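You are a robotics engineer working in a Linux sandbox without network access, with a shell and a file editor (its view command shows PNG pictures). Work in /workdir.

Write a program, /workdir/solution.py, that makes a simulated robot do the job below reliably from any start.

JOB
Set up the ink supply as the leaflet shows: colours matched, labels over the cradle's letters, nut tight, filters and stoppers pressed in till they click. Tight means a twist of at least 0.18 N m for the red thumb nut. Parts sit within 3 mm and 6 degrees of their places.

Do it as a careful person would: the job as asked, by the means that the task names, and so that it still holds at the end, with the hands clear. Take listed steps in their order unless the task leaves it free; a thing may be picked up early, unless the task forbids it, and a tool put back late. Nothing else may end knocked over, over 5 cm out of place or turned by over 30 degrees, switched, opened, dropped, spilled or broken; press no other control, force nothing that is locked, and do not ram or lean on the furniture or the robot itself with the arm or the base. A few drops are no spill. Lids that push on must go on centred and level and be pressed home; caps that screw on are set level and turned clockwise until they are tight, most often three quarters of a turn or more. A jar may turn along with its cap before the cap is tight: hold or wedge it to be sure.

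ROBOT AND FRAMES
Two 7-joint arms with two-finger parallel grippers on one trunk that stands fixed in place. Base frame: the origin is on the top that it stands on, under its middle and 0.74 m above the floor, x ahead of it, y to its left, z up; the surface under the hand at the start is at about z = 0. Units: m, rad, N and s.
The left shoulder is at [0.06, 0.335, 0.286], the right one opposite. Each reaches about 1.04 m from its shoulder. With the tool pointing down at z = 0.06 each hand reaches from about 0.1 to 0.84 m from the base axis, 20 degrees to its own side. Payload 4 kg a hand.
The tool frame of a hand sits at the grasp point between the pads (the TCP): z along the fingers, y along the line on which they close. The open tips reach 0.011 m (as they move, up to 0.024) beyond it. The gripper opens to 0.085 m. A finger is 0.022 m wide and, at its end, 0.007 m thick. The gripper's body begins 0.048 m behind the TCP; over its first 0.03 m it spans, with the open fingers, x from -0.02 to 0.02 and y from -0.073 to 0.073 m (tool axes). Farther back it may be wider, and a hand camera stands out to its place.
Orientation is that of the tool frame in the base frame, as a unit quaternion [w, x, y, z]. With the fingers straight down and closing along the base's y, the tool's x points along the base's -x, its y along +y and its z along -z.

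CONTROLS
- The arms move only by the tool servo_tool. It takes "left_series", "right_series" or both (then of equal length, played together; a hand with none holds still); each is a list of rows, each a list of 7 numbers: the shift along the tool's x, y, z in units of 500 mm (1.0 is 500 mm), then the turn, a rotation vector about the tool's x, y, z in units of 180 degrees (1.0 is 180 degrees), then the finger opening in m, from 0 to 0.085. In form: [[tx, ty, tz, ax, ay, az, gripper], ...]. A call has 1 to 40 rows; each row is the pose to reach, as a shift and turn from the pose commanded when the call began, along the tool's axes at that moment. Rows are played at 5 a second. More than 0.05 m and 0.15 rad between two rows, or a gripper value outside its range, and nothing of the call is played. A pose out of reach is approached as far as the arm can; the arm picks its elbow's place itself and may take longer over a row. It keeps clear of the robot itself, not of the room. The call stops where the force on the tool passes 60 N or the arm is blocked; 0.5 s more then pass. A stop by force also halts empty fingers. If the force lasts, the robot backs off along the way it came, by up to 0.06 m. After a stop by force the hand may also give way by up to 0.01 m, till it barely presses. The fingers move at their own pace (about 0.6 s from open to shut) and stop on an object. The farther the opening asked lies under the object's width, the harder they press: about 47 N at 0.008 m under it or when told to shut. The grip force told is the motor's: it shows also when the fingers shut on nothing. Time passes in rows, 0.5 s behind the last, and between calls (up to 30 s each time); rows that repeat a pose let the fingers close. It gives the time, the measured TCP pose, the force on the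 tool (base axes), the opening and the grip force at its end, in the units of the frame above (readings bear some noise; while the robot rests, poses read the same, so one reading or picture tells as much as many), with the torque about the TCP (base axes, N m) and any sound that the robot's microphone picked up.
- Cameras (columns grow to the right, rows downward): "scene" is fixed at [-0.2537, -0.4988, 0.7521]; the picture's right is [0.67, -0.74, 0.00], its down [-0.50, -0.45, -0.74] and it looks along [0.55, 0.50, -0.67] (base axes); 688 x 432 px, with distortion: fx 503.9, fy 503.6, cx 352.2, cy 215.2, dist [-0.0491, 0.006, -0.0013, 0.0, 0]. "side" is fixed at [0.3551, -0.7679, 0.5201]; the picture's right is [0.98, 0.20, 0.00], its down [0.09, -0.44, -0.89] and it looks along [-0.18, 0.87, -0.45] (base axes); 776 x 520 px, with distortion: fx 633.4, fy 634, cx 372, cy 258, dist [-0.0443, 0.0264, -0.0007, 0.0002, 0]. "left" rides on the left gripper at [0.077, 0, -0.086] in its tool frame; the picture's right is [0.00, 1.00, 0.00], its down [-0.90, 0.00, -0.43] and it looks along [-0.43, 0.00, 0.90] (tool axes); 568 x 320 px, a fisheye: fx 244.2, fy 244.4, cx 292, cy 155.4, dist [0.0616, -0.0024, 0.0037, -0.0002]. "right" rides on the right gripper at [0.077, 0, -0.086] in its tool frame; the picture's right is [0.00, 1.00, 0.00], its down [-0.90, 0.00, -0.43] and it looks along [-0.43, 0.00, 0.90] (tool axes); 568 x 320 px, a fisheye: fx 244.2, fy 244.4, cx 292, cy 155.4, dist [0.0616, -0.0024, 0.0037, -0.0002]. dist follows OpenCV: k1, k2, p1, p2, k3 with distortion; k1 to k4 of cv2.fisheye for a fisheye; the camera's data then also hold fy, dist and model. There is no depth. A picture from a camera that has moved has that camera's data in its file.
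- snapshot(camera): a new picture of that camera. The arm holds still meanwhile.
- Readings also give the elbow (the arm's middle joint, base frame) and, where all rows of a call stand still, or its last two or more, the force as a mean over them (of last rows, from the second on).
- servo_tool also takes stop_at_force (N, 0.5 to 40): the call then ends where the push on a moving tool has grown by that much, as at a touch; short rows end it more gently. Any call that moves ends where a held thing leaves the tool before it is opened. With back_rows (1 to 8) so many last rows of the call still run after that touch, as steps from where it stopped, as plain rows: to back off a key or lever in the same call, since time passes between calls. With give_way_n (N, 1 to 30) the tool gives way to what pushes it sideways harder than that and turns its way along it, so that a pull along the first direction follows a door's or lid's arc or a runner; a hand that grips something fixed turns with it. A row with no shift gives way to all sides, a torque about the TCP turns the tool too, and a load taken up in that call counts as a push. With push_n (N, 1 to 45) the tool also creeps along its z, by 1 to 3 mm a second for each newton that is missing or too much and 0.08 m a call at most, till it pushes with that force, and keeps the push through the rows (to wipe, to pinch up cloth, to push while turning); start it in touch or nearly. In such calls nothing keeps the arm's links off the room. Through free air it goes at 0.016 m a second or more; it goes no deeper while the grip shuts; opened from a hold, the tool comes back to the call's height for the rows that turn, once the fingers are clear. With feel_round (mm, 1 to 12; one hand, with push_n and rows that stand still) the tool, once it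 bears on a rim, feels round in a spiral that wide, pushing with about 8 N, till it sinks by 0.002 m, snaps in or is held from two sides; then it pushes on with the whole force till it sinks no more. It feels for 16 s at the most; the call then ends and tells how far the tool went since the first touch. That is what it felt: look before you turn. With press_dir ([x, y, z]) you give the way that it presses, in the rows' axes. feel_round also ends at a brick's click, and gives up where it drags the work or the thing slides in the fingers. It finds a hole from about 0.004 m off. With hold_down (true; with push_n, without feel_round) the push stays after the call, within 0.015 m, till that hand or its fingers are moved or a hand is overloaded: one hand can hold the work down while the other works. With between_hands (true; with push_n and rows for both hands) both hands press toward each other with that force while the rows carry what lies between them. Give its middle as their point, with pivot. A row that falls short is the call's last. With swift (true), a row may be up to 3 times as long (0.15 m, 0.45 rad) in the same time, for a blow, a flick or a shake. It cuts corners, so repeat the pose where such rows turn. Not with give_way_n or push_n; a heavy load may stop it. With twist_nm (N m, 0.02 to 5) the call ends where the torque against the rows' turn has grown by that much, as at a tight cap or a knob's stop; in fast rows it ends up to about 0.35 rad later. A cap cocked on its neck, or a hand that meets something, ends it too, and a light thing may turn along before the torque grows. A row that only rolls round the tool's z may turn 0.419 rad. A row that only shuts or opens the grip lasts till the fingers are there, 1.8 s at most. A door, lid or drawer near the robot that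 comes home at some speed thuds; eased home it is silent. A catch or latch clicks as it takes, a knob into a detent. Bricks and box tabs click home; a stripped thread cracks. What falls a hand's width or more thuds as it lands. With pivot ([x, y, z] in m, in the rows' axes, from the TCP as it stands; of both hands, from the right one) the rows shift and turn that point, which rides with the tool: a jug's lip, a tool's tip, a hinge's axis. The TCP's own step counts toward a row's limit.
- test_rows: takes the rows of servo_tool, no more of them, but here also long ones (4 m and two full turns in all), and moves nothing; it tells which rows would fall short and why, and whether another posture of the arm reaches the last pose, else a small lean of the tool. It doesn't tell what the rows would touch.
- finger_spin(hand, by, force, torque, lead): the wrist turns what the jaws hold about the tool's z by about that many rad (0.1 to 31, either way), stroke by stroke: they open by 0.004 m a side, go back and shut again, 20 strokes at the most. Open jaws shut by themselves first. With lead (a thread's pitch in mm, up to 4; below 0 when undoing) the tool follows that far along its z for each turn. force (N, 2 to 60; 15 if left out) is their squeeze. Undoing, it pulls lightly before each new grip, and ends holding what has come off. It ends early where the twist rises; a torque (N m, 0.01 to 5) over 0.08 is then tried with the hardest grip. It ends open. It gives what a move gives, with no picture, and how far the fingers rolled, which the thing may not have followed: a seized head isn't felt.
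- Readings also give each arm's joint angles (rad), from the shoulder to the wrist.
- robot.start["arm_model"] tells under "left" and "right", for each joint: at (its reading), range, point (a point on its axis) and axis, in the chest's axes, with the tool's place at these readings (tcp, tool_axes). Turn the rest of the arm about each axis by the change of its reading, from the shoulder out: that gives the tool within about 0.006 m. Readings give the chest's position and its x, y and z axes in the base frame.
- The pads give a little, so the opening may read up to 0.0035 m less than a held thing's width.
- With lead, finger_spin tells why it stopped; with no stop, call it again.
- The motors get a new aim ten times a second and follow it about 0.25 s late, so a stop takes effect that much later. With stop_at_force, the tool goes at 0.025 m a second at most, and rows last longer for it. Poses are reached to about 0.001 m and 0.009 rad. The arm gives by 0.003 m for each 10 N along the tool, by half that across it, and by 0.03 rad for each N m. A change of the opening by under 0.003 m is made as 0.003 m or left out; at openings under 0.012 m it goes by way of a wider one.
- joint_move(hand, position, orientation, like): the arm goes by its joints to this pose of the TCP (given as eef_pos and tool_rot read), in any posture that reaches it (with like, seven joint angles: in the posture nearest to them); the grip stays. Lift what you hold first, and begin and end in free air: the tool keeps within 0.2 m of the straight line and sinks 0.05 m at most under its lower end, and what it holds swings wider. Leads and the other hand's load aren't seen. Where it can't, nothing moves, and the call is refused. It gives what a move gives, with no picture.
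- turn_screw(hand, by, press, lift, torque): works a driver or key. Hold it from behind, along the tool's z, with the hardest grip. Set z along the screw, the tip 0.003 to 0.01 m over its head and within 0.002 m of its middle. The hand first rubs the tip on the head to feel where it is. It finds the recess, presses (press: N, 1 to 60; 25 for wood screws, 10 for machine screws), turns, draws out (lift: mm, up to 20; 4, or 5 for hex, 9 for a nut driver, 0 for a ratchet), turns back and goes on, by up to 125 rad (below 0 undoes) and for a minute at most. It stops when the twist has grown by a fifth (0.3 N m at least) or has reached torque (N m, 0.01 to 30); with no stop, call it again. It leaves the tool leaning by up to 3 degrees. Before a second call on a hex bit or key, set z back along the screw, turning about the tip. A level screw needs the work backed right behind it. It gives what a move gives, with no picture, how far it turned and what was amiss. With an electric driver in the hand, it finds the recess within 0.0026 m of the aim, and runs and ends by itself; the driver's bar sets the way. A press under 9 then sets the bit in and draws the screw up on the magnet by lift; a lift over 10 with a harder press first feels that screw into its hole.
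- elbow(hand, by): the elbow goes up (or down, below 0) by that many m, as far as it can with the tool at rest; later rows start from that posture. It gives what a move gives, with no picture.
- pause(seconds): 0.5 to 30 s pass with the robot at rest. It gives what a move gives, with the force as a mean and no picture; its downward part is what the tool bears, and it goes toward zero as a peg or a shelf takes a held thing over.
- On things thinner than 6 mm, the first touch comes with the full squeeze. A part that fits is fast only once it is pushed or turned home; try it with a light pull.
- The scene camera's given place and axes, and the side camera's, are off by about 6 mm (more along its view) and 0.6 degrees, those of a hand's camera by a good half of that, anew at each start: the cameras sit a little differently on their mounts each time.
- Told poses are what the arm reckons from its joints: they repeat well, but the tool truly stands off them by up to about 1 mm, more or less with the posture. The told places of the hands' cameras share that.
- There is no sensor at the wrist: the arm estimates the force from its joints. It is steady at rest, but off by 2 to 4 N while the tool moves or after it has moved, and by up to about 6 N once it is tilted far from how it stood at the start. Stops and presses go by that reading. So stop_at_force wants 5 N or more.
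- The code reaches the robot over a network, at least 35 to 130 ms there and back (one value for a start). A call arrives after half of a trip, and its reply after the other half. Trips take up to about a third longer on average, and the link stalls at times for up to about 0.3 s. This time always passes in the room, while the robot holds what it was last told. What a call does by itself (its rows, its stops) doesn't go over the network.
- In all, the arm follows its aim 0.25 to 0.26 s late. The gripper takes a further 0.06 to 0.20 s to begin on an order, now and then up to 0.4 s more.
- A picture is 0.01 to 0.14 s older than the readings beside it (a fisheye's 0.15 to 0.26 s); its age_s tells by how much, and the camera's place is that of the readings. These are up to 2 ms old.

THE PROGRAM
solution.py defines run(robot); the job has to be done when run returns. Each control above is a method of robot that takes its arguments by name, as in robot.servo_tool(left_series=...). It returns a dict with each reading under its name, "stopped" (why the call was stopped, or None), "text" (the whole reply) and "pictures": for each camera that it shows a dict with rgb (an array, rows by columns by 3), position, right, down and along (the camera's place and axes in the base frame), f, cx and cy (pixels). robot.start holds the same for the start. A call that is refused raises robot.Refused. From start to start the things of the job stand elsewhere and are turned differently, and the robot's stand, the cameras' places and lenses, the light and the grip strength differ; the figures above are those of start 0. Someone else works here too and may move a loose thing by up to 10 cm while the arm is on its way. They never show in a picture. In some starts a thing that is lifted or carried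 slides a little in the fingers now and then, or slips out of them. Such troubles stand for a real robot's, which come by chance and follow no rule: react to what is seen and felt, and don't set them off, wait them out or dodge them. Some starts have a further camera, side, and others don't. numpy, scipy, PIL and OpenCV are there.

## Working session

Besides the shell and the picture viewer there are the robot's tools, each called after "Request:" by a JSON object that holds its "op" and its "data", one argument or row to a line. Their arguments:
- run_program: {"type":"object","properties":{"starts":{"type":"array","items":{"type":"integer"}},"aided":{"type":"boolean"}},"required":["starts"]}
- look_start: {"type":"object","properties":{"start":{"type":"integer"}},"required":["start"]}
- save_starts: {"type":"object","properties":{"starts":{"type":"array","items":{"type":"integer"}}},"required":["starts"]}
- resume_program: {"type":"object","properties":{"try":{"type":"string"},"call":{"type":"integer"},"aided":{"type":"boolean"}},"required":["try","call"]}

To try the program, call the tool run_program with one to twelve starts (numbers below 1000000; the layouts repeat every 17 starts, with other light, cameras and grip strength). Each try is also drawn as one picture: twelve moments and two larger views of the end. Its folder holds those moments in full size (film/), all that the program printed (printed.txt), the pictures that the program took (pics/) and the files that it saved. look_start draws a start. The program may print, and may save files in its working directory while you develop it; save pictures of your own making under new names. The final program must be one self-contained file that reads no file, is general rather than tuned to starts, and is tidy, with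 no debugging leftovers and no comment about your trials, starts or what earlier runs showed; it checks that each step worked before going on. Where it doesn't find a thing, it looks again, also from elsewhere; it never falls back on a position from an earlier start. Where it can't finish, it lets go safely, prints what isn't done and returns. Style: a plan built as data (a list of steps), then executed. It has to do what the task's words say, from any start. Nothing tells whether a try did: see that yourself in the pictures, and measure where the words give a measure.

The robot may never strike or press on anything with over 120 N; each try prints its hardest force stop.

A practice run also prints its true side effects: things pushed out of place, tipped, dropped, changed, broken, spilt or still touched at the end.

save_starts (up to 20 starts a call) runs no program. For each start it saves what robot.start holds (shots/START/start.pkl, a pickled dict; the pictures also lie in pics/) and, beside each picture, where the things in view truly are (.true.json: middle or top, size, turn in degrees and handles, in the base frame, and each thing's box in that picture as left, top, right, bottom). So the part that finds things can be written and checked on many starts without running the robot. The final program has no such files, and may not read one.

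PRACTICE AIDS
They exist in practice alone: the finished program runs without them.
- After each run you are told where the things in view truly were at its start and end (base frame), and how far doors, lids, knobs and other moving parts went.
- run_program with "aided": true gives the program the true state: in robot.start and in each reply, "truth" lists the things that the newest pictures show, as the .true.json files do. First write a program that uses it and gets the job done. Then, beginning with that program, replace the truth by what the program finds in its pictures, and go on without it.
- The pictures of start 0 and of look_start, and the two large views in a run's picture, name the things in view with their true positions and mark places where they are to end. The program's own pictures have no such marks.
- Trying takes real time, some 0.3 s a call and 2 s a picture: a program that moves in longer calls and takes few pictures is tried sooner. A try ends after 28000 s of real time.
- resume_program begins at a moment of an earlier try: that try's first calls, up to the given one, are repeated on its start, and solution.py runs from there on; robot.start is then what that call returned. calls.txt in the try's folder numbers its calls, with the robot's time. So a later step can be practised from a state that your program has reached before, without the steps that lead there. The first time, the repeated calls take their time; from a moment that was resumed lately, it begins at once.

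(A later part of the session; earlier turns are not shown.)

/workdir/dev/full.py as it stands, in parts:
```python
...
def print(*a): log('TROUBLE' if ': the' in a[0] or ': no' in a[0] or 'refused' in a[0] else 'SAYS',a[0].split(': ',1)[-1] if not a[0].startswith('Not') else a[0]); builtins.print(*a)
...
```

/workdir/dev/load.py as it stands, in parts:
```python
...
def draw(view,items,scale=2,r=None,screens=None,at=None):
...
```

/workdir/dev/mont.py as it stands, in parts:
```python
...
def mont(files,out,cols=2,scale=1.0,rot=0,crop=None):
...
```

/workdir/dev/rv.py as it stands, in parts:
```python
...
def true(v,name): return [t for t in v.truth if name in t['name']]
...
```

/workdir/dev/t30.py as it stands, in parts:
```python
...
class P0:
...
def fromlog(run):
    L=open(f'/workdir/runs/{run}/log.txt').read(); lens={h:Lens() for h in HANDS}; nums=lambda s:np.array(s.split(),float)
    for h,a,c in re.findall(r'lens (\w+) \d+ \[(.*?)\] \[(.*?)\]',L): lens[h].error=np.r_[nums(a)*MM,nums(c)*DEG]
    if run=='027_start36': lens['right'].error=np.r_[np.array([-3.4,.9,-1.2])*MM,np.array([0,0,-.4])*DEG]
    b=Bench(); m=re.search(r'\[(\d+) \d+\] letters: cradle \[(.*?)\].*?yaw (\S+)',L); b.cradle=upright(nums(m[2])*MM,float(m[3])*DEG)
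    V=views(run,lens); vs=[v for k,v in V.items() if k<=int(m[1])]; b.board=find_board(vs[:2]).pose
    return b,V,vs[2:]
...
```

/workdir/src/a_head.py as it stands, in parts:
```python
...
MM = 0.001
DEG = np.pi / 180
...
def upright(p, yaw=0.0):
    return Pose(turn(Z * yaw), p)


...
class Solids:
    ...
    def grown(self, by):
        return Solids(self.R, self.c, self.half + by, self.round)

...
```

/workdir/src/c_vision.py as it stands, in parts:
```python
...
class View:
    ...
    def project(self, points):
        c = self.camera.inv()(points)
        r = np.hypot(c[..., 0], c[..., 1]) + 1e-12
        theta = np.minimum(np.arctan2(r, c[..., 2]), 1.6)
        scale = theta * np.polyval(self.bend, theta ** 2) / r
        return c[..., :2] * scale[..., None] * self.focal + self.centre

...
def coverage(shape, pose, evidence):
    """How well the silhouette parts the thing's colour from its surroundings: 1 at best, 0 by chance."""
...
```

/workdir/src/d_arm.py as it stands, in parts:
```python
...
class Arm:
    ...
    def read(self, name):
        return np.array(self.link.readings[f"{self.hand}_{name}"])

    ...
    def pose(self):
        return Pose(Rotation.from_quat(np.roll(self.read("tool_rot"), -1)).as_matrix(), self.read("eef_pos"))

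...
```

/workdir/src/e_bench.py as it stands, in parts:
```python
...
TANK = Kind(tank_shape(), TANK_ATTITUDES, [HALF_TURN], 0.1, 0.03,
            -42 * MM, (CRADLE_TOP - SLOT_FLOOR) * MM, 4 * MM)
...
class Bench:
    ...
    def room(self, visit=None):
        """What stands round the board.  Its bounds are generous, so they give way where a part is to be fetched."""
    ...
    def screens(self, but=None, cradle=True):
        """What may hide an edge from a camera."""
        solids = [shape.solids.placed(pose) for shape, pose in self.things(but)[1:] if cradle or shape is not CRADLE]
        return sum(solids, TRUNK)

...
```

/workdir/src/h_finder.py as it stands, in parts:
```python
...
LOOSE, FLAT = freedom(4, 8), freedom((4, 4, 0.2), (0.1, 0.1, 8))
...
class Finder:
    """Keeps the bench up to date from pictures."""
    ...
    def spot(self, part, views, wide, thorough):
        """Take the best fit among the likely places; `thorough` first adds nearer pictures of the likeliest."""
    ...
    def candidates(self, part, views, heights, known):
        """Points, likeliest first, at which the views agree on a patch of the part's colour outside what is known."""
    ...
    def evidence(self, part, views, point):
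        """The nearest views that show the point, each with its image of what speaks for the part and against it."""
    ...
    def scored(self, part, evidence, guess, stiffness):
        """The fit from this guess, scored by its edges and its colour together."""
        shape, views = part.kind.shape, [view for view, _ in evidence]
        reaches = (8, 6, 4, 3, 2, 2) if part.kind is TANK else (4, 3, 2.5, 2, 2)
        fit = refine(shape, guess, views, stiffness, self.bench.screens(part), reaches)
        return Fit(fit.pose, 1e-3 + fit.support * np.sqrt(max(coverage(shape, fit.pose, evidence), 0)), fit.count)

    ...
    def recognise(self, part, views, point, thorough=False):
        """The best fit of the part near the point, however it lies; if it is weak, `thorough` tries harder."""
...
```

```bash
cd /workdir && cat src/i_fitter.py
```

```text
# ---------------------------------------------------------------- handling the parts

HOVER = 0.04        # the hand takes its last look from this far over a grip
SQUEEZE = 0.008     # the fingers are sent this far under a part's width
TOUCH = 7           # newtons that count as a touch
HARDEST = 48        # newtons beyond which a plug is not pressed further
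TIGHT = 0.35        # the twist, in N m, to which the nut is driven
PATIENCE = 9        # how often the work on one part may go wrong


class Fitter:
    """Does the steps of the leaflet.  Each of them checks its own work and may be tried again."""

    def __init__(self, robot):
        self.bench = Bench()
        self.pilot = Pilot(robot, self.bench)
        self.finder = Finder(self.pilot, self.bench)
        self.setbacks = Counter()

    def carry_out(self, step):
        """Fit the step's parts, putting off those that give trouble, and look them over; whether all went well."""
        parts = [part for part in self.bench.parts if part.kind in step.kinds]
        while True:
            todo = [self.pilot.carrier.load] if self.pilot.carrier else [part for part in parts if not part.fitted]
            part = min(todo, key=self.setbacks.__getitem__, default=None)
            if self.setbacks[part] > PATIENCE:
                return False
            try:
                self.finder.survey()
                if part:
                    step.action(self, part)
                    part.pose, part.fitted = self.bench.place_of(part), True
                elif missed := self.finder.inspect(parts):
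                    self.setbacks.update(missed)
                else:
                    return True
            except Trouble as trouble:
                print(f"{step.text}: {trouble}")
                self.setbacks[part] += 1
                self.recover()

    def recover(self):
        """Take stock of what the working hand holds, and lift it clear of whatever it was at."""
        arm = self.pilot.active
        with suppress(Trouble):
            arm.grip(arm.opening, rest=3)
            if arm.load and arm.width - arm.opening < 2.5 * MM:
                arm.load = None
            elif arm.load and not arm.holds:
                arm.grasp = replace(arm.grasp, width=arm.width, final=False)
            arm.glide(raised(arm.pose, arm.body(arm.opening)), stride=0.01)

    def stand_down(self):
        """Put down what is still held, and take both hands away from the work."""
        for _ in range(2):
            with suppress(Trouble):
                if arm := self.pilot.carrier:
                    self.put_down(Planner(self.pilot, self.bench, arm.load).plan(afresh=True))
        with suppress(Trouble):
            if arm := self.pilot.carrier:
                arm.shift(-Z * arm.pose.p[2], stride=0.008, stop_at_force=TOUCH)
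                self.let_go(arm)
        for arm in self.pilot.arms:
            with suppress(Trouble):
                self.pilot.park(arm)

    # ------------------------------------------------------------ the three ways of fitting a part

    def set_down(self, part):
        """A tank into its slot, the bar over the post, or a plug loosely into its port."""
        self.set_in(part)
        if self.pilot.carrier:
            self.let_go(self.pilot.carrier)

    def screw_on(self, nut):
        """The nut onto the post, and round till it is tight on the bar."""
        short = self.set_in(nut)
        if not self.pilot.carrier:
            self.take(nut, Planner(self.pilot, self.bench, nut).in_place(standing_grips(NUT)[0]))
        arm = self.pilot.carrier
        home = arm.pose.p - short * Z
        try:
            for _ in range(6):
                reply = arm.spin(31, TIGHT)
                short -= reply["fingers rolled"] / (2 * np.pi) * PITCH
                if tight := "torque" in (reply["stopped"] or ""):
                    break
                arm.glide(Pose(arm.pose.R, home + max(short, 0) * Z), rest=2)
            cocked = tight and short > 3.5 * MM
            if cocked:
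                arm.spin(-4, 2 * TIGHT)
        finally:
            self.let_go(arm)
        if cocked or not tight:
            raise Trouble("the nut did not run down tight on the bar")

    def plug_in(self, plug):
        """A filter or a stopper into its port, and pressed till it clicks."""
        clicks = self.pilot.link.clicks
        self.set_down(plug)
        if self.pilot.link.clicks == clicks and not self.prod(plug):
            raise Trouble(f"the {plug.name} did not click")

    # ------------------------------------------------------------ fetching

    def set_in(self, part):
        """Bring the part into its seat, unless it is there, and keep hold of it; how far short of home it then is."""
        doubtful = self.setbacks[part] % 3 == 2
        for _ in range(5):
            if not self.pilot.carrier:
                self.finder.locate(part)
            seated = not self.pilot.carrier and self.bench.sits(part, part.kind.proud)
            if seated and not doubtful:
                return part.pose.p[2] - self.bench.place_of(part).p[2]
            move = Planner(self.pilot, self.bench, part).plan(doubtful and bool(seated or self.pilot.carrier))
            if not self.pilot.carrier:
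                self.take(part, move)
                self.lift(move.arm, seated)
            if move.final:
                return self.insert(move)
            self.put_down(move)
            doubtful = False
        raise Trouble(f"the {part.name} cannot be taken in a way that lets it be fitted")

    def take(self, part, move):
        """Shut the fingers on the part, after a last look that it is still there."""
        arm, grip = move.arm, move.grip
        tool = move.start @ grip.tool
        self.pilot.travel(arm, tool.shifted(HOVER * Z), grip.opening, tool)
        fit = self.finder.confirm(part, [arm.look()], move.start)
        with self.pilot.noting_snag(arm, tool):
            if 0 < fit.support < 0.5 * SEEN:
                raise Trouble(f"the {part.name} is no longer where it was")
            tool = tool.shifted(fit.pose.p - move.start.p)
            arm.glide(tool.shifted(0.022 * Z))
            arm.glide(tool, stride=0.003, stop_at_force=TOUCH)
            if arm.pose.gap(tool)[0] > 3 * MM:
                raise Trouble(f"the fingers met something on their way to the {part.name}")
            arm.grip(grip.width - grip.give - SQUEEZE, rest=3)
            arm.load, arm.hold = part, grip.tool.inv().shifted(arm.pose.inv()(tool.p) * [1, 0, 1])
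            arm.grasp = replace(grip, tool=arm.hold.inv())
            if not arm.holds:
                self.let_go(arm)
                raise Trouble(f"the fingers did not close rightly on the {part.name}")
        part.pose = None

    def lift(self, arm, gently):
        """Raise the load off what it rests on; out of its own seat only `gently`, since it may be fast there."""
        start = arm.pose
        stopped = arm.shift(HOVER * Z, stride=0.004, stop_at_force=8 if gently else 25)["stopped"]
        self.check_hold(arm)
        if stopped:
            arm.glide(start, stride=0.003, stop_at_force=TOUCH)
            part = self.let_go(arm)
            part.fitted = bool(gently)
            raise Trouble(f"the {part.name} holds fast")

    @staticmethod
    def check_hold(arm):
        if not arm.holds:
            raise Trouble(f"the {arm.load.name} is not in the fingers")

    @staticmethod
    def let_go(arm):
        """Open the fingers and draw them up off the load, which stays where it is."""
        part, arm.load.pose, arm.load = arm.load, arm.load_pose, None
        arm.grip(arm.grasp.opening, rest=2)
        arm.shift(HOVER * Z, stride=0.01)
        return part

    def put_down(self, move):
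        arm = move.arm
        tool = move.goal @ arm.hold.inv()
        self.pilot.travel(arm, tool.shifted(HOVER * Z), None, tool)
        self.check_hold(arm)
        arm.glide(tool.shifted(-1 * MM * Z), stride=0.003, stop_at_force=TOUCH)
        self.check_hold(arm)
        self.let_go(arm)

    # ------------------------------------------------------------ aiming, lowering and pressing

    def insert(self, move):
        """Lower the load into its seat, feeling for the way in if it lands on the rim; how far short it stays."""
        arm, part = move.arm, move.arm.load
        seat = self.bench.base_of(part).inv() @ move.goal
        goal = self.offer(move, seat)
        with self.pilot.noting_snag(arm, goal @ arm.hold.inv()):
            if self.lower(arm, goal) > part.kind.proud:
                arm.glide(arm.pose, rest=4, push_n=9, feel_round=3, press_dir=(-arm.pose.R[2]).tolist())
                self.lower(arm, goal)
                goal = self.sight(arm, seat)
            short = arm.load_pose.p[2] - goal.p[2]
            if short > part.kind.proud or self.miss(arm, goal) > 3.5 * MM:
                raise Trouble(f"the {part.name} caught on its way in")
        return short

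    def offer(self, move, seat):
        """Hold the load just over its seat; returns where it has to go as the hand's camera sees it."""
        arm, part, tool = move.arm, move.arm.load, move.goal @ move.arm.hold.inv()
        gap = max(POST_TOP * MM + BOARD_TOP - (move.goal.p[2] + part.kind.foot + part.kind.depth), 0) + 0.012
        self.pilot.travel(arm, tool.shifted(Z * (part.kind.depth + gap)), None, tool)
        part.offered = True
        goal = self.sight(arm, seat)
        if self.miss(arm, goal) > 2 * MM:
            self.hover(arm, goal, gap)
        for _ in range(3):
            self.hover(arm, goal, 4 * MM)
            goal = self.sight(arm, seat)
            if self.miss(arm, goal) < 1.5 * MM:
                break
        for gap in (3, 2, 1.5, 2, 1.5):
            self.hover(arm, goal, gap * MM)
            if gap < 3 and self.miss(arm, goal) < 0.4 * MM:
                break
        return goal

    def sight(self, arm, seat):
        """Where the load has to go, by one picture that shows both it and its seat."""
        self.check_hold(arm)
        view = arm.look()
        self.finder.in_hand(arm, view)
        goal = self.finder.base_in(view, arm) @ seat
        if arm.load.kind.round:
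            goal = Pose(swing(arm.load_pose.R[:, 2], goal.R[:, 2]) @ arm.load_pose.R, goal.p)
        return goal

    @staticmethod
    def miss(arm, goal):
        """How far the load's foot is from the line down to its goal."""
        foot = arm.load.kind.foot * Z
        return np.linalg.norm((arm.load_pose(foot) - goal(foot))[:2])

    @staticmethod
    def hover(arm, goal, gap):
        """Bring the load over its goal, with its foot `gap` short of the first touch."""
        over = goal.shifted(Z * (arm.load.kind.depth + gap))
        descent = {"stride": 0.005, "stop_at_force": TOUCH} if arm.load_pose.p[2] > over.p[2] + 0.005 else {}
        if stopped := arm.glide(over @ arm.hold.inv(), rest=3, **descent)["stopped"]:
            raise Trouble(f"the {arm.load.name} did not get over its seat ({stopped})")

    def lower(self, arm, goal):
        """Lower the load till it touches; how far short of the goal it then is."""
        short = arm.load_pose.p[2] - goal.p[2]
        reply = arm.shift(-Z * (short + 9 * MM), stride=0.001 if short < 0.02 else 0.002, stop_at_force=TOUCH)
        self.check_hold(arm)
        short = arm.load_pose.p[2] - goal.p[2]
        if not reply["stopped"] or short < -4 * MM:
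            raise Trouble(f"the {arm.load.name} met no seat")
        return short

    def prod(self, plug):
        """Press on a plug that stands in its port with the tips of the shut fingers; whether it clicked."""
        top, clicks = shape_body(plug.kind.shape).points[:, 2].max(), self.pilot.link.clicks
        grip = grips_at((top + 5 * MM) * Z, -Z, Y, 0.0, 0.0, False, 0.0)[0]
        move = Planner(self.pilot, self.bench, plug).in_place(grip)
        arm, tool = move.arm, move.start @ grip.tool
        self.pilot.travel(arm, tool.shifted(0.015 * Z), 0.0, tool)
        home = self.bench.place_of(plug).p[2] + top + tip_reach(0)
        arm.shift(Z * (home - 9 * MM - arm.pose.p[2]), stride=0.001, stop_at_force=TOUCH)
        if -3.5 * MM < arm.pose.p[2] - home < plug.kind.proud:
            self.press(arm, clicks)
        arm.shift(HOVER * Z, stride=0.01)
        return arm.link.clicks > clicks

    @staticmethod
    def press(arm, clicks):
        """Push harder and harder till there is one more click, giving way sideways; at the hardest, rock a little."""
        aim, bias, rocks = arm.pose.p, arm.force * [1, 1, 0], spins(3) * 3
        while arm.link.clicks == clicks and rocks and np.linalg.norm(aim - arm.pose.p) < 0.05:
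            step = -Z if arm.force[2] < HARDEST else rocks.pop()(X)
            step = 2.5 * MM * step + 0.25 * MM * (arm.force - bias) * [1, 1, 0]
            if arm.shift(step, rest=2)["stopped"]:
                return
            aim = aim + step
        arm.shift(arm.pose.p - aim, stride=0.004)


# ---------------------------------------------------------------- the plan

@dataclass
class Step:
    text: str
    kinds: tuple            # the parts that have to be in their places after it
    action: Callable        # fits one of them


PLAN = [
    Step("stand the tanks in their slots, labels over the letters", (TANK,), Fitter.set_down),
    Step("lay the clamp bar over the post", (BAR,), Fitter.set_down),
    Step("tighten the thumb nut", (NUT,), Fitter.screw_on),
    Step("press the air filters into the narrow ports", (FILTER,), Fitter.plug_in),
    Step("press each stopper into the wide port of its colour", (FILTER, STOPPER), Fitter.plug_in),
]


def run(robot):
    fitter = Fitter(robot)
    undone = list(itertools.dropwhile(fitter.carry_out, PLAN))
    fitter.stand_down()
    for step in undone:
        print(f"Not done: {step.text}.")
    missing = [part.name for part in fitter.bench.parts if not part.fitted]
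    print(f"Not in place: {', '.join(missing)}." if missing else "All parts of the ink supply are fitted.")
```

```bash
cd /workdir && cat dev/build.py dev/trace.py dev/expbase.py dev/full.py dev/res.py dev/dbg.py dev/lg.sh dev/ctx.sh dev/rv.py dev/t30.py
```

```text
import sys,glob
src=''.join(open(f).read() for f in sorted(glob.glob('/workdir/src/*.py')))
for t in sys.argv[1:]: src+='\n\n'+open(f'/workdir/dev/{t}.py').read()
open('/workdir/solution.py','w').write(src); compile(src,'solution.py','exec'); print(len(src.splitlines()),'lines')
# ---- development tracing
import pickle, time, sys, traceback, builtins
np.set_printoptions(precision=2, suppress=True, linewidth=200)
_log = open('log.txt', 'w'); _T = {'n': 0, 'pics': [], 'truth': {}, 'clock': 0, 't0': time.time()}
def log(*a):
    _log.write('[%d %.0f] ' % (_T['n'], _T['clock']) + ' '.join(str(x) for x in a) + '\n'); _log.flush()
def fmt(P): return '%s z%s' % (P.p * 1000, P.R[:, 2]) + ' yaw %.1f' % (P.yaw / DEG)
def dfmt(P): return '%s mm %s deg' % (P.p * 1000, rotvec(P.R) / DEG)
class Spy:
    def __init__(s, robot): s.r = robot; s.start = robot.start; s.Refused = robot.Refused; s.last = robot.start
    def __getattr__(s, name):
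        def f(**k):
            try: r = getattr(s.r, name)(**k)
            except s.r.Refused as e:
                log('  REFUSED', name, e, {a: np.array(b) for a, b in k.items() if a in ('position','orientation','like')}); _T['refused']=k; raise
            _T['n'] += 1
            if name == 'snapshot':
                c = k['camera']; p = dict(r['pictures'][c]); p.update(cam=c, n=_T['n'], truth=r.get('truth'), opening=s.last.get(c + '_gripper_width'),
                    tool=(s.last.get(c + '_eef_pos'), s.last.get(c + '_tool_rot')))
                _T['pics'].append(p); log('  snap', c, '#%d' % (len(_T['pics']) - 1))
            elif name != 'test_rows':
                h = k.get('hand') or ('left' if 'left_series' in k else 'right'); s.last = r; _T['clock'] = r['clock']
                o = {a: b for a, b in k.items() if a not in ('left_series', 'right_series', 'position', 'orientation', 'like', 'hand')}
                extra = {a: (b[:90].replace('the force on the tool changed by as much as was asked','FORCE') if a == 'stopped' else b) for a, b in r.items() if not a.startswith(('left', 'right', 'chest', 'clock', 'text', 'pictures', 'truth', 'stopped ')) and b is not None}
                tail = [l for l in r['text'].split('\n') if l.strip() and not l.startswith(('left', 'right', 'chest', 'clock', 'stopped', 'heard'))]
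                log('  ', name[:5], h[0], o or '', 'p', np.array(r[h + '_eef_pos']) * 1000, 'F', np.array(r[h + '_ft_force']).round(0), 'w %.1f' % (r[h + '_gripper_width'] * 1000),
                    ('q %s' % np.array(r[h + '_joint angles'])) if name == 'joint_move' or _T.get('q') else '', extra or '', tail or '')
            return r
        return f
def save_log():
    pickle.dump(_T['pics'], open('log.pkl', 'wb')); log('real time %.0f' % (time.time() - _T['t0']))
def dump(F,name):
    b,pil=F.bench,F.pilot; d=lambda P:None if P is None else (P.R,P.p)
    pickle.dump(dict(n=_T['n'],board=d(b.board),cradle=d(b.cradle),parts=[(d(p.pose),p.fitted) for p in b.parts],
        arms=[(a.lens.error,a.lens.gains,a.opening,b.parts.index(a.load) if a.load else None,d(a.hold),a.grasp and (d(a.grasp.tool),a.grasp.width,a.grasp.cost,a.grasp.final,a.grasp.margin,a.grasp.give)) for a in pil.arms],
        crew=[pil.arms.index(a) for a in pil.crew],active=pil.arms.index(pil.active),start=_T['start']),open('s_%s.pkl'%name,'wb')); log('DUMPED',name,'call',_T['n'])
def restore(robot,path):
    s=pickle.load(open(path,'rb')); u=lambda x:None if x is None else Pose(*x); _T['start']=s['start']
    robot.start={**s['start'],**robot.start}; robot.last=robot.start
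    F=Fitter(robot); b,pil=F.bench,F.pilot; b.board,b.cradle=u(s['board']),u(s['cradle'])
    for p,(P,f) in zip(b.parts,s['parts']): p.pose,p.fitted=u(P),f
    for a,(e,g,o,l,h,G) in zip(pil.arms,s['arms']):
        a.lens.error,a.lens.gains,a.opening,a.load,a.hold=e,g,o,None if l is None else b.parts[l],u(h); a.grasp=G and Grip(u(G[0]),*G[1:])
    pil.active=pil.arms[s['active']]; pil.crew=[pil.arms[k] for k in s['crew']]; _T['n']=s['n']; F.finder.surveyed=True
    return F
def truths(name):
    T=_T['pics'][-1]['truth'] if _T['pics'] else None
    if not T: return []
    T=T if isinstance(T,list) else T['things']
    return [t for t in T if name in t['name']]
def tname(part):
    return {TANK:part.colour+' ink',BAR:'clamp bar',NUT:'nut',FILTER:'filter',STOPPER:part.colour+' stopper'}[part.kind]
def terr(part,pose):
    T=truths(tname(part))
    if not T or pose is None: return ''
    pts=shape_body(part.kind.shape).points; m=pose((pts.max(0)+pts.min(0))/2)
    t=min(T,key=lambda t:np.linalg.norm(t['centre']-m)); return 'ERR %s tilt %s/%.0f'%(((m-t['centre'])*1000).round(1),t['tilt'],angle(pose.R[:,2],Z)/DEG)
def wrap(cls,name,after,before=None):
    f=getattr(cls,name); static=isinstance(cls.__dict__[name],staticmethod)
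    def g(*a,**k):
        x=before(*a,**k) if before else None
        t=time.time(); r=f(*a,**k); _T['dt']=time.time()-t
        after(r,x,*a,**k); return r
    setattr(cls,name,staticmethod(g) if static else g)
wrap(Finder,'tune_lens',lambda r,x,s,arm,e:log('lens',arm.hand,len(r),arm.lens.error[:3]*1000,arm.lens.error[3:]/DEG,'cradle',fmt(s.bench.cradle)))
wrap(Finder,'read_letters',lambda r,x,s,v:log('letters: cradle',fmt(s.bench.cradle),[(t['centre'],t['yaw']) for t in truths('cradle')]))
wrap(Finder,'search',lambda r,x,s,w,v=None:log('search %.0fs:'%_T['dt'],[(p.name[:9],None if p.pose is None else (p.pose.p*1000).round().astype(int).tolist()) for p in s.bench.parts if not p.fitted]))
wrap(Finder,'locate',lambda r,x,s,p:log('located',p.name,fmt(p.pose),terr(p,p.pose)))
wrap(Finder,'confirm',lambda r,x,s,p,v,g:(len(v)==1 or _T.get('insp')) and log('confirm',p.name,'%.2f n %d'%(r.support,r.count),'moved',(r.pose.p-g.p)*1000,rotvec(r.pose.R@g.R.T)/DEG,terr(p,r.pose)))
wrap(Finder,'in_hand',lambda r,x,s,arm,v:log('in_hand %.2f n %d'%(r.support,r.count),'moved',(arm.hold.p-x.p)*1000,rotvec(arm.hold.R@x.R.T)/DEG,terr(arm.load,r.pose)),lambda s,arm,v:arm.hold)
wrap(Finder,'base_in',lambda r,x,s,v,arm:log('base_in',['%.2f/%d'%(f.support,f.count) for f in _T['fits'][-1-(arm.load.base is not None):]],'moved',(r.p-x.p)*1000,rotvec(r.R@x.R.T)/DEG,'load rel',dfmt((r@arm.load.seat).inv()@arm.load_pose)),lambda s,v,arm:s.bench.base_of(arm.load))
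wrap(Planner,"plan",lambda r,x,s,*a,**k:log("plan %.0fs"%_T["dt"],s.part.name,r.arm.hand,"cost %.1f final %d lean %.0f"%(r.cost,r.final,angle(r.grip.tool.R[:,2],-Z)/DEG),"w %.1f+%.0f"%(r.grip.width*1000,r.grip.margin*1000),"goal",fmt(r.goal)))
wrap(Fitter,'lower',lambda r,x,*a:log('lower: short %.1f'%(r*1000)))
_real_run=run
def run(robot):
    _T['start']={k:v for k,v in robot.start.items() if k!='pictures'}
    try: _run(Spy(robot))
    except Exception: log(traceback.format_exc())
    save_log()
def _after_action(r,x,s,part): log('FITTED',part.name,terr(part,s.bench.place_of(part))); _T['dump']=part
for _st in PLAN:
    def _mk(f):
        def g(s,part):
            f(s,part); log('FITTED',part.name); part.pose,part.fitted=s.bench.place_of(part),True; dump(s,'p%d'%s.bench.parts.index(part))
        return g
    _st.action=_mk(_st.action)
wrap(Fitter,'recover',lambda r,x,s:dump(s,'r%d'%_T['n']))
wrap(Fitter,'press',lambda r,x,arm,c:log('press:',arm.link.clicks-c))
wrap(Finder,'survey',lambda r,x,s:x or dump(_T['F'],'survey'),lambda s:s.surveyed)
wrap(Finder,'inspect',lambda r,x,s,p:(log('inspect: missed',[q.name for q in r]),_T.update(insp=0)),lambda s,p:_T.update(insp=1))
wrap(Finder,'fit_cradle',lambda r,x,s,g,v:_T.get('insp') and log('fit_cradle %.2f'%r.support,(r.pose.p-g.p)*1000))
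wrap(Finder,'label_votes',lambda r,x,s,t,p,v:_T.get('insp') and log('label %.1f'%r))
_init=Fitter.__init__
def _init2(s,robot): _init(s,robot); _T['F']=s
Fitter.__init__=_init2
def print(*a): log('TROUBLE' if ': the' in a[0] or ': no' in a[0] or 'refused' in a[0] else 'SAYS',a[0].split(': ',1)[-1] if not a[0].startswith('Not') else a[0]); builtins.print(*a)
_refine=refine
def refine(shape,*a,**k):
    f=_refine(shape,*a,**k); _T['fits']=_T.get('fits',[])[-3:]+[f]; return f
class Cut(Exception): pass
def _cut(r,x,s,w,v=None):
    _T['searches']=_T.get('searches',0)+(_T['dt']>0)
    _T['lost']=_T.get('lost',0)+any(p.pose is None for p in w)
    if _T['lost']>=2 or _T['searches']>9 or _T['clock']>3600: raise Cut('too many searches')
wrap(Finder,'search',_cut)
def _cut2(r,x,s):
    if _T['clock']>4500 or sum(s.setbacks.values())>16: raise Cut('too long')
wrap(Fitter,'recover',_cut2)
def _run(robot): _real_run(robot)
def resumed(path,before=None):
    def go(robot):
        F=restore(robot,path)
        if before: before(F)
        undone=list(itertools.dropwhile(F.carry_out,[s for s in PLAN if any(not p.fitted for p in F.bench.parts if p.kind in s.kinds)])); F.stand_down(); log('UNDONE',[s.text for s in undone])
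    return go
_route0=Pilot._route
def _route1(self,arm,target,onward,hand,obstacles):
    try: return _route0(self,arm,target,onward,hand,obstacles)
    except Trouble:
        log('ROUTE from',fmt(arm.pose),arm.joints,'to',fmt(target),'gaps',obstacles.gap(hand.placed(arm.pose)),obstacles.gap(hand.placed(target)),self.bench.obstacles(arm.load).gap(hand.placed(target)))
        q,s=arm.chain.postures(onward); log(len(q),q[np.argsort(s)[:3]],np.sort(s)[:3])
        for k in np.argsort(s)[:2]:
            J=arm.chain.place(q[k])[0]; log('forearm',obstacles.solids.distance(np.linspace(J[3],J[5],5)),arm.chain.follow(q[k],onward,raised(target,hand)))
        raise
Pilot._route=_route1
#!/bin/bash
# lg.sh RUN [tail] [width]
grep -v -E "^\[[0-9 ]+\]  +(snap|joint.*\] *$|servo [lr]  p .* w [0-9.]+ *$)" /workdir/runs/$1*/log.txt | cut -c1-${3:-200} | tail -${2:-60}
#!/bin/bash
# ctx.sh RUN PATTERN before after [width] [max]
grep -v -E "^\[[0-9 ]+\]  +snap|DUMPED" /workdir/runs/$1/log.txt | sed -E "s/\{'stopped': 'stopped in row ([0-9]+) \((left|right) hand\): /{row \1 /; s/'stop_at_force'/saf/; s/; the [^}]*\}/}/; s/'press_dir': \[[^]]*\]//; s/ +/ /g" | grep -E -m ${6:-9} -B$3 -A$4 "$2" | cut -c1-${5:-170}
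exec(open('/workdir/dev/load.py').read())
def state(path):
    s=pickle.load(open(path,'rb')); u=lambda x:None if x is None else Pose(*x)
    b=Bench(); b.board,b.cradle=u(s['board']),u(s['cradle'])
    for p,(P,f) in zip(b.parts,s['parts']): p.pose,p.fitted=u(P),f
    lens={}
    for h,a in zip(HANDS,s['arms']): lens[h]=Lens(); lens[h].error,lens[h].gains=a[0],a[1]
    return b,lens,s
def views(run,lens):
    V={}
    for p in pickle.load(open(f'/workdir/runs/{run}/log.pkl','rb')):
        v=View(p,lens[p['cam']],min(p['opening'],OPEN)); v.hand=p['cam']; v.n=p['n']; T=p['truth']; v.truth=T if isinstance(T,list) or T is None else T['things']; V[p['n']]=v
    return V
def true(v,name): return [t for t in v.truth if name in t['name']]
def save(im,name): cv2.imwrite('/workdir/tmp/'+name+'.png',im[...,::-1])
exec(open('/workdir/dev/rv.py').read())
import re
class P0:
    arms=[]; gaze=lambda *a,**k:[]
def fromlog(run):
    L=open(f'/workdir/runs/{run}/log.txt').read(); lens={h:Lens() for h in HANDS}; nums=lambda s:np.array(s.split(),float)
    for h,a,c in re.findall(r'lens (\w+) \d+ \[(.*?)\] \[(.*?)\]',L): lens[h].error=np.r_[nums(a)*MM,nums(c)*DEG]
    if run=='027_start36': lens['right'].error=np.r_[np.array([-3.4,.9,-1.2])*MM,np.array([0,0,-.4])*DEG]
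    b=Bench(); m=re.search(r'\[(\d+) \d+\] letters: cradle \[(.*?)\].*?yaw (\S+)',L); b.cradle=upright(nums(m[2])*MM,float(m[3])*DEG)
    V=views(run,lens); vs=[v for k,v in V.items() if k<=int(m[1])]; b.board=find_board(vs[:2]).pose
    return b,V,vs[2:]
def tname(part): return {TANK:part.colour+' ink',BAR:'clamp bar',NUT:'nut',FILTER:'filter',STOPPER:part.colour+' stopper'}[part.kind]
for s in sys.argv[1:]:
    b,V,vs=fromlog(s); F=Finder(P0,b); t0=time.time(); F.spot_all(vs,False); out=[]
    for p in b.parts:
        T=[t['centre'] for v in vs if v.truth for t in true(v,tname(p))]
        out.append('--' if p.pose is None else '%.0f'%min(np.linalg.norm(p.middle-c)*1000 for c in T) if T else '?')
    print(s,'%.0fs'%(time.time()-t0),' '.join(out),flush=True)
```

```bash
cd /workdir && cat dev/t6.py dev/t32.py dev/t28.py dev/t29.py dev/load.py dev/t42.py dev/t40.py; ls runs/028_start34 | head -40; df -h /workdir | tail -1
```

```text
exec(open('/workdir/dev/load.py').read())
BC={k:c for c,ks in (((.265,.05),(0,4,5,12)),((.365,-.35),(1,7,16)),((.365,-.25),(2,)),((.365,-.15),(3,6,8,9,10,14,15)),((.365,-.05),(11,)),((.315,-.1),(13,))) for k in ks}
def world(st,seed=0):
    """bench from the saved truth; the axis heading of lying parts is random"""
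    b=Bench(); rng=np.random.default_rng(st+100*seed); txt=open('truth_all.txt').read().split('-- ')[1:][st].split('\n')[1:]
    free=lambda k,c:next(p for p in b.parts if p.kind is k and p.pose is None and p.colour==c)
    for l in txt:
        if not l.strip() or 'box' in l: continue
        w=l.split(); name=' '.join(w[:-5]); x,y,z,yaw,tilt=map(float,w[-5:])
        if name=='clamp bar': b.board=upright((x-.11,y+.21,0)); free(BAR,'white').pose=upright((x,y,z),yaw*DEG)
        elif name=='ink tank cradle': b.cradle=upright((x,y,.009),yaw*DEG)
        elif 'nut' in name: free(NUT,'red').pose=upright((x,y,z))
        elif 'ink tank' in name:
            R=turn(Z*yaw*DEG) if tilt<5 else turn(-X*tilt*DEG)@turn(Z*((np.pi if st==1 else 0) if st in(1,8,12) else np.pi/2))
            free(TANK,w[0]).pose=Pose(R,(x,y,z))@Pose(None,(0,0,-.006))
        elif 'filter' in name or 'stopper' in name:
            k=FILTER if 'filter' in name else STOPPER
            h=(yaw+90*rng.choice([-1,1]))*DEG if seed<2 else rng.uniform(0,7)
            if tilt not in (0,91,180):
                rack=BOARD.solids[1:2].placed(upright((*BC[st],0))); h=min(np.arange(0,360,90)*DEG,key=lambda a:rack.distance([(x+.005*np.cos(a),y+.005*np.sin(a),.015)])[0])+(np.pi if tilt>90 else 0)+rng.uniform(-.3,.3)
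            R=turn(Z*h)@turn(Y*(tilt if tilt!=91 else 90)*DEG); P=Pose(R,(x,y,z))@Pose(None,(0,0,.0005 if k is FILTER else .0035))
            if tilt==91: P.p[2]=(0.009 if z>.012 else 0)+k.radius
            free(k,'white' if k is FILTER else w[0]).pose=P
    return b
if __name__=='__main__':
  seed=int(sys.argv[1])
  for st in map(int,sys.argv[2:]):
    class R: start=pickle.load(open(f'shots/{st}/start.pkl','rb'))
    b=world(st,seed); pil=Pilot(R,b); out=[]; t=time.time()
    if st in(1,7,16): pil.crew=pil.arms[1:]
    for p in b.parts:
        s=p.name[:3]+{TANK:'T',STOPPER:'S'}.get(p.kind,'')+':'
        for k in range(4):
            try: T=Planner(pil,b,p).plan()
            except Trouble: s+='NONE'; break
            pil.active=T.arm; p.pose=T.goal
            s+='%s%.0f/%.0f'%(T.arm.hand[0],T.cost,angle(T.grip.tool.R[:,2],-Z)/DEG)
            if T.final: break
            s+='>'; s+='H'*(p.kind in PLUGS and not lies(T.goal)); p.pose=T.goal if s[-1]=='H' else Pose(T.goal.R,(*T.goal.p[:2],.009+p.kind.height(T.goal.R)))
        p.pose=b.place_of(p); p.fitted=True; out.append(s)
    print(st,' '.join(out),'%.0fs'%(time.time()-t),flush=True)
A=sys_args=__import__('sys').argv[1:]; __import__('sys').argv[1:]=[]
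exec(open('/workdir/dev/t30.py').read())
for run in A:
    b,V,vs=fromlog(run); L={v.hand:v.lens for v in vs}; old={h:L[h].error.copy() for h in L}
    order=re.findall(r'\[(\d+) \d+\] lens (\w+) (\d+)',open(f'runs/{run}/log.txt').read())
    n0=[v.n for v in vs if v.n<=int(order[0][0])][-int(order[0][2])]; sw=[v for v in vs if v.n<n0]
    for l in L.values(): l.error=np.zeros(6)
    f0=find_board(list(V.values())[:2]); f=find_board(sw); b.board=f.pose; b.cradle=None; F=Finder(P0,b); F.find_cradle(sw)
    T=[t for v in vs for t in true(v,'cradle')][0]
    print(run,'board',f0.pose.p[:2],'%.1f %.2f'%(f0.pose.yaw/DEG,f0.support),f.pose.p[:2],'%.1f %.2f'%(f.pose.yaw/DEG,f.support))
    for n,h,k in order:
        if not int(k): continue
        vv=[v for v in vs if v.hand==h and v.n<=int(n)]
        things=[(CRADLE,b.cradle,b.screens(cradle=False)),(BOARD,b.board,b.screens())]
        r=calibrate(L[h],vv,things); b.cradle,b.board=(upright((*p.p[:2],z),p.yaw) for p,z in zip(r,(BOARD_TOP,0)))
        e=L[h].error; u=np.r_[[1000]*3,[1/DEG]*3]
        print('  ',h[0],len(vv),(e*u).round(1),'old',(old[h]*u).round(1),'cr',((b.cradle.p-T['centre'])[:2]*1000).round(1),'%.1f'%((b.cradle.yaw/DEG-T['yaw']+90)%180-90),'bd %.2f'%(b.board.yaw/DEG),flush=True)
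exec(open('/workdir/dev/rv.py').read())
class P0: arms=[]
for s,n in ((34,224),(35,229),(38,234),(41,238),(43,225),(44,272)):
    b,lens,_=state(f'runs/027_start{s}/s_p4.pkl'); V=views(f'027_start{s}',lens); F=Finder(P0,b)
    ns=[k for k in V if k<=n][-3:]; vs=[V[k] for k in ns]
    F.note_cradle(F.fit_cradle(b.cradle,vs))
    print(s,ns,['%.1f'%F.label_votes(t,t.pose,vs) for t in b.parts[:4]],['%.1f'%F.label_votes(t,t.pose@HALF_TURN,vs) for t in b.parts[:4]],end=' ')
    bar=b.parts[4]; f=F.confirm(bar,vs,bar.pose); ev=F.evidence(bar,vs,bar.pose.p); print('bar %.2f cov %.2f n %d'%(f.support,coverage(BAR.shape,f.pose,ev),f.count),end=' ')
    vs=[V[k] for k in [k for k in V if k>n][:2]]; f=F.recognise(bar,vs,bar.middle); bar.pose=f.pose; print('close %.2f'%f.support,b.sits(bar,3*MM),(b.place_of(bar).inv()@f.pose).p*1000)
exec(open('/workdir/dev/rv.py').read())
class P0: arms=[]
b,lens,_=state(f'runs/027_start42/s_p0.pkl'); V=views(f'027_start42',lens); F=Finder(P0,b)
t=b.parts[1]; ims=[]
print([(x['centre'],x['yaw'],x['tilt']) for x in true(V[86],'cyan ink')])
for ns in ((86,88),(251,253),(279,281),(311,313)):
    vs=[V[k] for k in ns]; t.pose=None
    f=F.recognise(t,vs,np.array([.415,.195,.05]),True); ev=F.evidence(t,vs,f.pose.p)
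    print(ns,'%.2f cov %.2f'%(f.support,coverage(TANK.shape,f.pose,ev)),f.pose.p,f.pose.R[:,2],f.pose.R[:,1])
    ims+=[draw(v,[(TANK.shape,f.pose)],2,80) for v in vs]
mont(ims,'/workdir/tmp/a.png',4,1)
import sys,pickle,glob,time; sys.path.insert(0,'/workdir')
for _f in sorted(glob.glob('/workdir/src/*.py')): exec(compile(open(_f).read(),_f,'exec'))
from dev.mont import mont
np.set_printoptions(precision=3,suppress=True,linewidth=170)
def draw(view,items,scale=2,r=None,screens=None,at=None):
    im=cv2.resize(view.rgb,None,fx=scale,fy=scale,interpolation=cv2.INTER_CUBIC)
    for shape,pose in items:
        pts,n,o,s=find_edges(view,shape,pose,screens,2)
        for q,oo,ss in zip(view.project(pts),o,s):
            cv2.circle(im,tuple(np.round((q+.5)*scale-.5).astype(int)),1 if scale>2 else 0,(0,255,0) if ss>0.1 and abs(oo)<0.8 else (255,0,0),-1)
    if r:
        c=(view.project(items[0][1].p if at is None else at)+.5)*scale
        im=cv2.getRectSubPix(im,(int(2*r*scale),int(2*r*scale)),(float(np.clip(c[0],0,im.shape[1]-1)),float(np.clip(c[1],0,im.shape[0]-1))))
    return im[::-1,::-1].copy()
import pickle,sys,glob,numpy as np,re
for run in sys.argv[1:]:
    try: P=pickle.load(open(f'{run}/log.pkl','rb'))
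    except Exception as e: continue
    last={}; out=[]
    for p in P:
        T=p['truth']
        if not T: continue
        T=T if isinstance(T,list) else T['things']
        tool=np.array(p['tool'][0])
        cur={}
        for t in T: cur.setdefault(t['name'],[]).append(np.array(t['centre']))
        for name,cs in cur.items():
            old=last.setdefault(name,[])
            for c in cs:
                if c[2]>0.065 and 'cradle' not in name: continue
                if not any(np.linalg.norm(c-o)<0.004 for o in old):
                    if len(old)>=(4 if 'filter' in name else 1): out.append((p['n'],name,(c*1000).round().astype(int).tolist(),int(1000*min(np.linalg.norm(c-o) for o in old))))
                    old.append(c)
    print(run.split('/')[-1],*out,sep='\n   ')
exec(open('/workdir/dev/rv.py').read())
ims=[]
for run,ns in (('028_start34',(84,86)),('028_start35',(178,)),('028_start40',(186,233,252,254,258,266)),('028_start36',(75,196,199))):
    P={p['n']:p for p in pickle.load(open(f'/workdir/runs/{run}/log.pkl','rb'))}
    for n in ns:
        n=min(P,key=lambda k:abs(k-n))
        im=np.asarray(P[n]['rgb'])[::-1,::-1].copy(); cv2.putText(im,f'{run[-2:]} {n}',(5,20),0,.6,(255,255,0),2); ims.append(im)
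while len(ims)%3: ims.append(0*ims[0])
save(np.vstack([np.hstack(ims[i:i+3]) for i in range(0,len(ims),3)]),'a')
calls.txt
film
film.png
log.pkl
log.txt
pics
printed.txt
s_p0.pkl
s_p1.pkl
s_p10.pkl
s_p11.pkl
s_p12.pkl
s_p13.pkl
s_p2.pkl
s_p3.pkl
s_p4.pkl
s_p5.pkl
s_p6.pkl
s_p7.pkl
s_p8.pkl
s_p9.pkl
s_r100.pkl
s_r118.pkl
s_r504.pkl
s_r506.pkl
s_r579.pkl
s_r681.pkl
s_survey.pkl
solution.py
/dev/vda        252G  4.9G   77G   7% /
```

```bash
cd /workdir && sed -i "s/free(k,'white' if k is FILTER else w\[0\])/free(k,'cream' if k is FILTER else w[0])/" dev/t6.py && (OMP_NUM_THREADS=1 timeout 560 python3 dev/t30.py 028_start34 028_start35 028_start36 028_start40 > tmp/o1 2>&1 & OMP_NUM_THREADS=1 timeout 560 python3 dev/t30.py 028_start41 028_start42 028_start43 027_start44 > tmp/o2 2>&1; wait; cat tmp/o1 tmp/o2)
```

```text
028_start34 41s 2 1 1 1 6 0 0 1 0 0 1 1 1 1
028_start35 32s 1 3 2 2 2 2 2 2 1 2 2 2 2 2
028_start36 47s 2 5 2 2 2 3 2 2 2 2 3 2 2 2
028_start40 39s 361 1 1 1 1 1 1 1 0 1 1 1 2 1
028_start41 33s 1 1 1 1 3 1 1 1 1 1 1 1 1 1
028_start42 37s 3 2 2 2 3 1 2 2 2 2 1 1 5 1
028_start43 51s 2 1 1 1 2 2 2 1 2 2 6 2 2 2
027_start44 68s 2 3 3 4 8 5 11 2 11 6 2 2 3 2
```

```bash
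cd /workdir && cat > dev/t45.py <<'EOF'
import sys; A=sys.argv[1:]; sys.argv[1:]=[]
exec(open('/workdir/dev/t30.py').read())
b,V,vs=fromlog(A[0]); F=Finder(P0,b)
for p in b.parts[1:4]: F.spot(p,vs,False,False)
p=b.parts[0]
print([t['centre'] for v in vs for t in true(v,'black ink')][:1], b.board.p)
known = b.screens(p).grown(3 * MM) + b.room().grown(-0.01)
pts=F.candidates(p,vs,(0.025,0.055,0.085),known)
for q in pts[:8]:
    f=F.recognise(p,vs,q); print(q,'%.2f'%f.support,f.pose.p,f.pose.R[:,2])
EOF
python3 dev/t45.py 028_start40; grep -E "search|located black" runs/028_start40/log.txt | head -3 | cut -c1-400; awk '/^-- 6/,/^-- 7/' truth_all.txt
```

```text
[[0.33, 0.15, 0.057]] [ 0.365 -0.15  -0.   ]
[ 0.341 -0.109  0.085] 0.06 [ 0.343 -0.137  0.049] [0.207 0.878 0.432]
[0.326 0.149 0.085] 0.10 [0.35  0.168 0.078] [-0.793 -0.46   0.401]
[ 0.356 -0.268  0.025] 0.10 [ 0.359 -0.245  0.016] [ 0.024  0.994 -0.105]
[ 0.341 -0.205  0.085] 0.22 [ 0.342 -0.217  0.041] [-0.001  0.998 -0.069]
[ 0.233 -0.448  0.025] 0.17 [ 0.241 -0.422  0.041] [-0.002 -1.    -0.014]
[0.419 0.068 0.055] 0.15 [0.43  0.111 0.044] [0.007 0.163 0.987]
[ 0.389 -0.22   0.025] 0.07 [ 0.364 -0.254  0.008] [ 0.153  0.97  -0.191]
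[ 0.245 -0.403  0.055] 0.17 [ 0.241 -0.422  0.041] [-0.002 -1.    -0.014]
[81 266] search 302s: [('black tan', [330, 150, 51]), ('cyan tank', [429, 109, 52]), ('yellow ta', [407, 24, 52]), ('magenta t', [338, 87, 52]), ('clamp bar', [476, -332, 22]), ('thumb nut', [456, -128, 18]), ('filter of', [367, -296, 17]), ('filter of', [395, -393, 17]), ('filter of', [495, -173, 17]), ('filter of', [475, -442, 29]), ('black sto', [232, -458, 16]), ('cyan stop', [227, -419, 16]),
[86 279] located black tank [329.63 149.09  51.05] z[-0.  0.  1.] yaw 78.8 ERR [-0.4 -0.9  0.1] tilt 0/0
[752 2020] search 100s: [('filter of', [479, -247, 17]), ('filter of', [249, 200, 8]), ('black sto', [232, -458, 16]), ('cyan stop', [227, -419, 16]), ('yellow st', [206, -487, 7]), ('magenta s', [231, -371, 16])]
-- 6 ['scene', 'left', 'right', 'side']
   air filter         0.367 -0.295 0.017 -85.0 91 
   air filter         0.396 -0.392 0.017 -162.0 91 
   air filter         0.478 -0.246 0.017 84.0 91 
   air filter         0.495 -0.172 0.017 55.0 91 
   black ink tank     0.33 0.15 0.057 78.0 0 
   black stopper      0.23 -0.458 0.016 17.0 91 
   clamp bar          0.475 -0.36 0.023 -90.0 0 
   cyan ink tank      0.43 0.11 0.057 -90.0 0 
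   cyan stopper       0.229 -0.415 0.016 -126.0 91 
   ink supply leaflet 0.632 -0.16 0.133 -91.0 0 
   ink tank cradle    0.343 -0.149 0.068 89.0 0 
   magenta ink tank   0.338 0.087 0.057 -73.0 0 
   magenta stopper    0.234 -0.372 0.016 143.0 91 
   red thumb nut      0.456 -0.127 0.017 -100.0 0 
   yellow ink tank    0.408 0.025 0.057 -113.0 0 
   yellow stopper     0.21 -0.487 0.007 161.0 91 
-- 7 ['scene', 'left', 'right', 'side']
```

```bash
cd /workdir && cat >> dev/t45.py <<'EOF'
q=pts[1]; ev=F.evidence(p,vs,q); P=upright((.32963,.14909,.051),78.8*DEG)
f=F.scored(p,ev,P,LOOSE); print('true',f.support,coverage(TANK.shape,f.pose,ev),f.pose.p)
ims=[]
for v,im in ev:
    ims.append(draw(v,[(TANK.shape,P)],2,70))
for v,im in ev:
    c=v.project(P.p); g=np.clip(128+im*200,0,255).astype(np.uint8); g=cv2.resize(cv2.getRectSubPix(g,(140,140),(float(np.clip(c[0],0,567)),float(np.clip(c[1],0,319)))),None,fx=2,fy=2)[::-1,::-1]
    ims.append(np.dstack([g]*3))
mont(ims,'/workdir/tmp/a.png',len(ev),1)
EOF
python3 dev/t45.py 028_start40 | tail -1
```

```text
true 0.26722122655241815 0.2335732877254486 [0.33  0.149 0.051]
```

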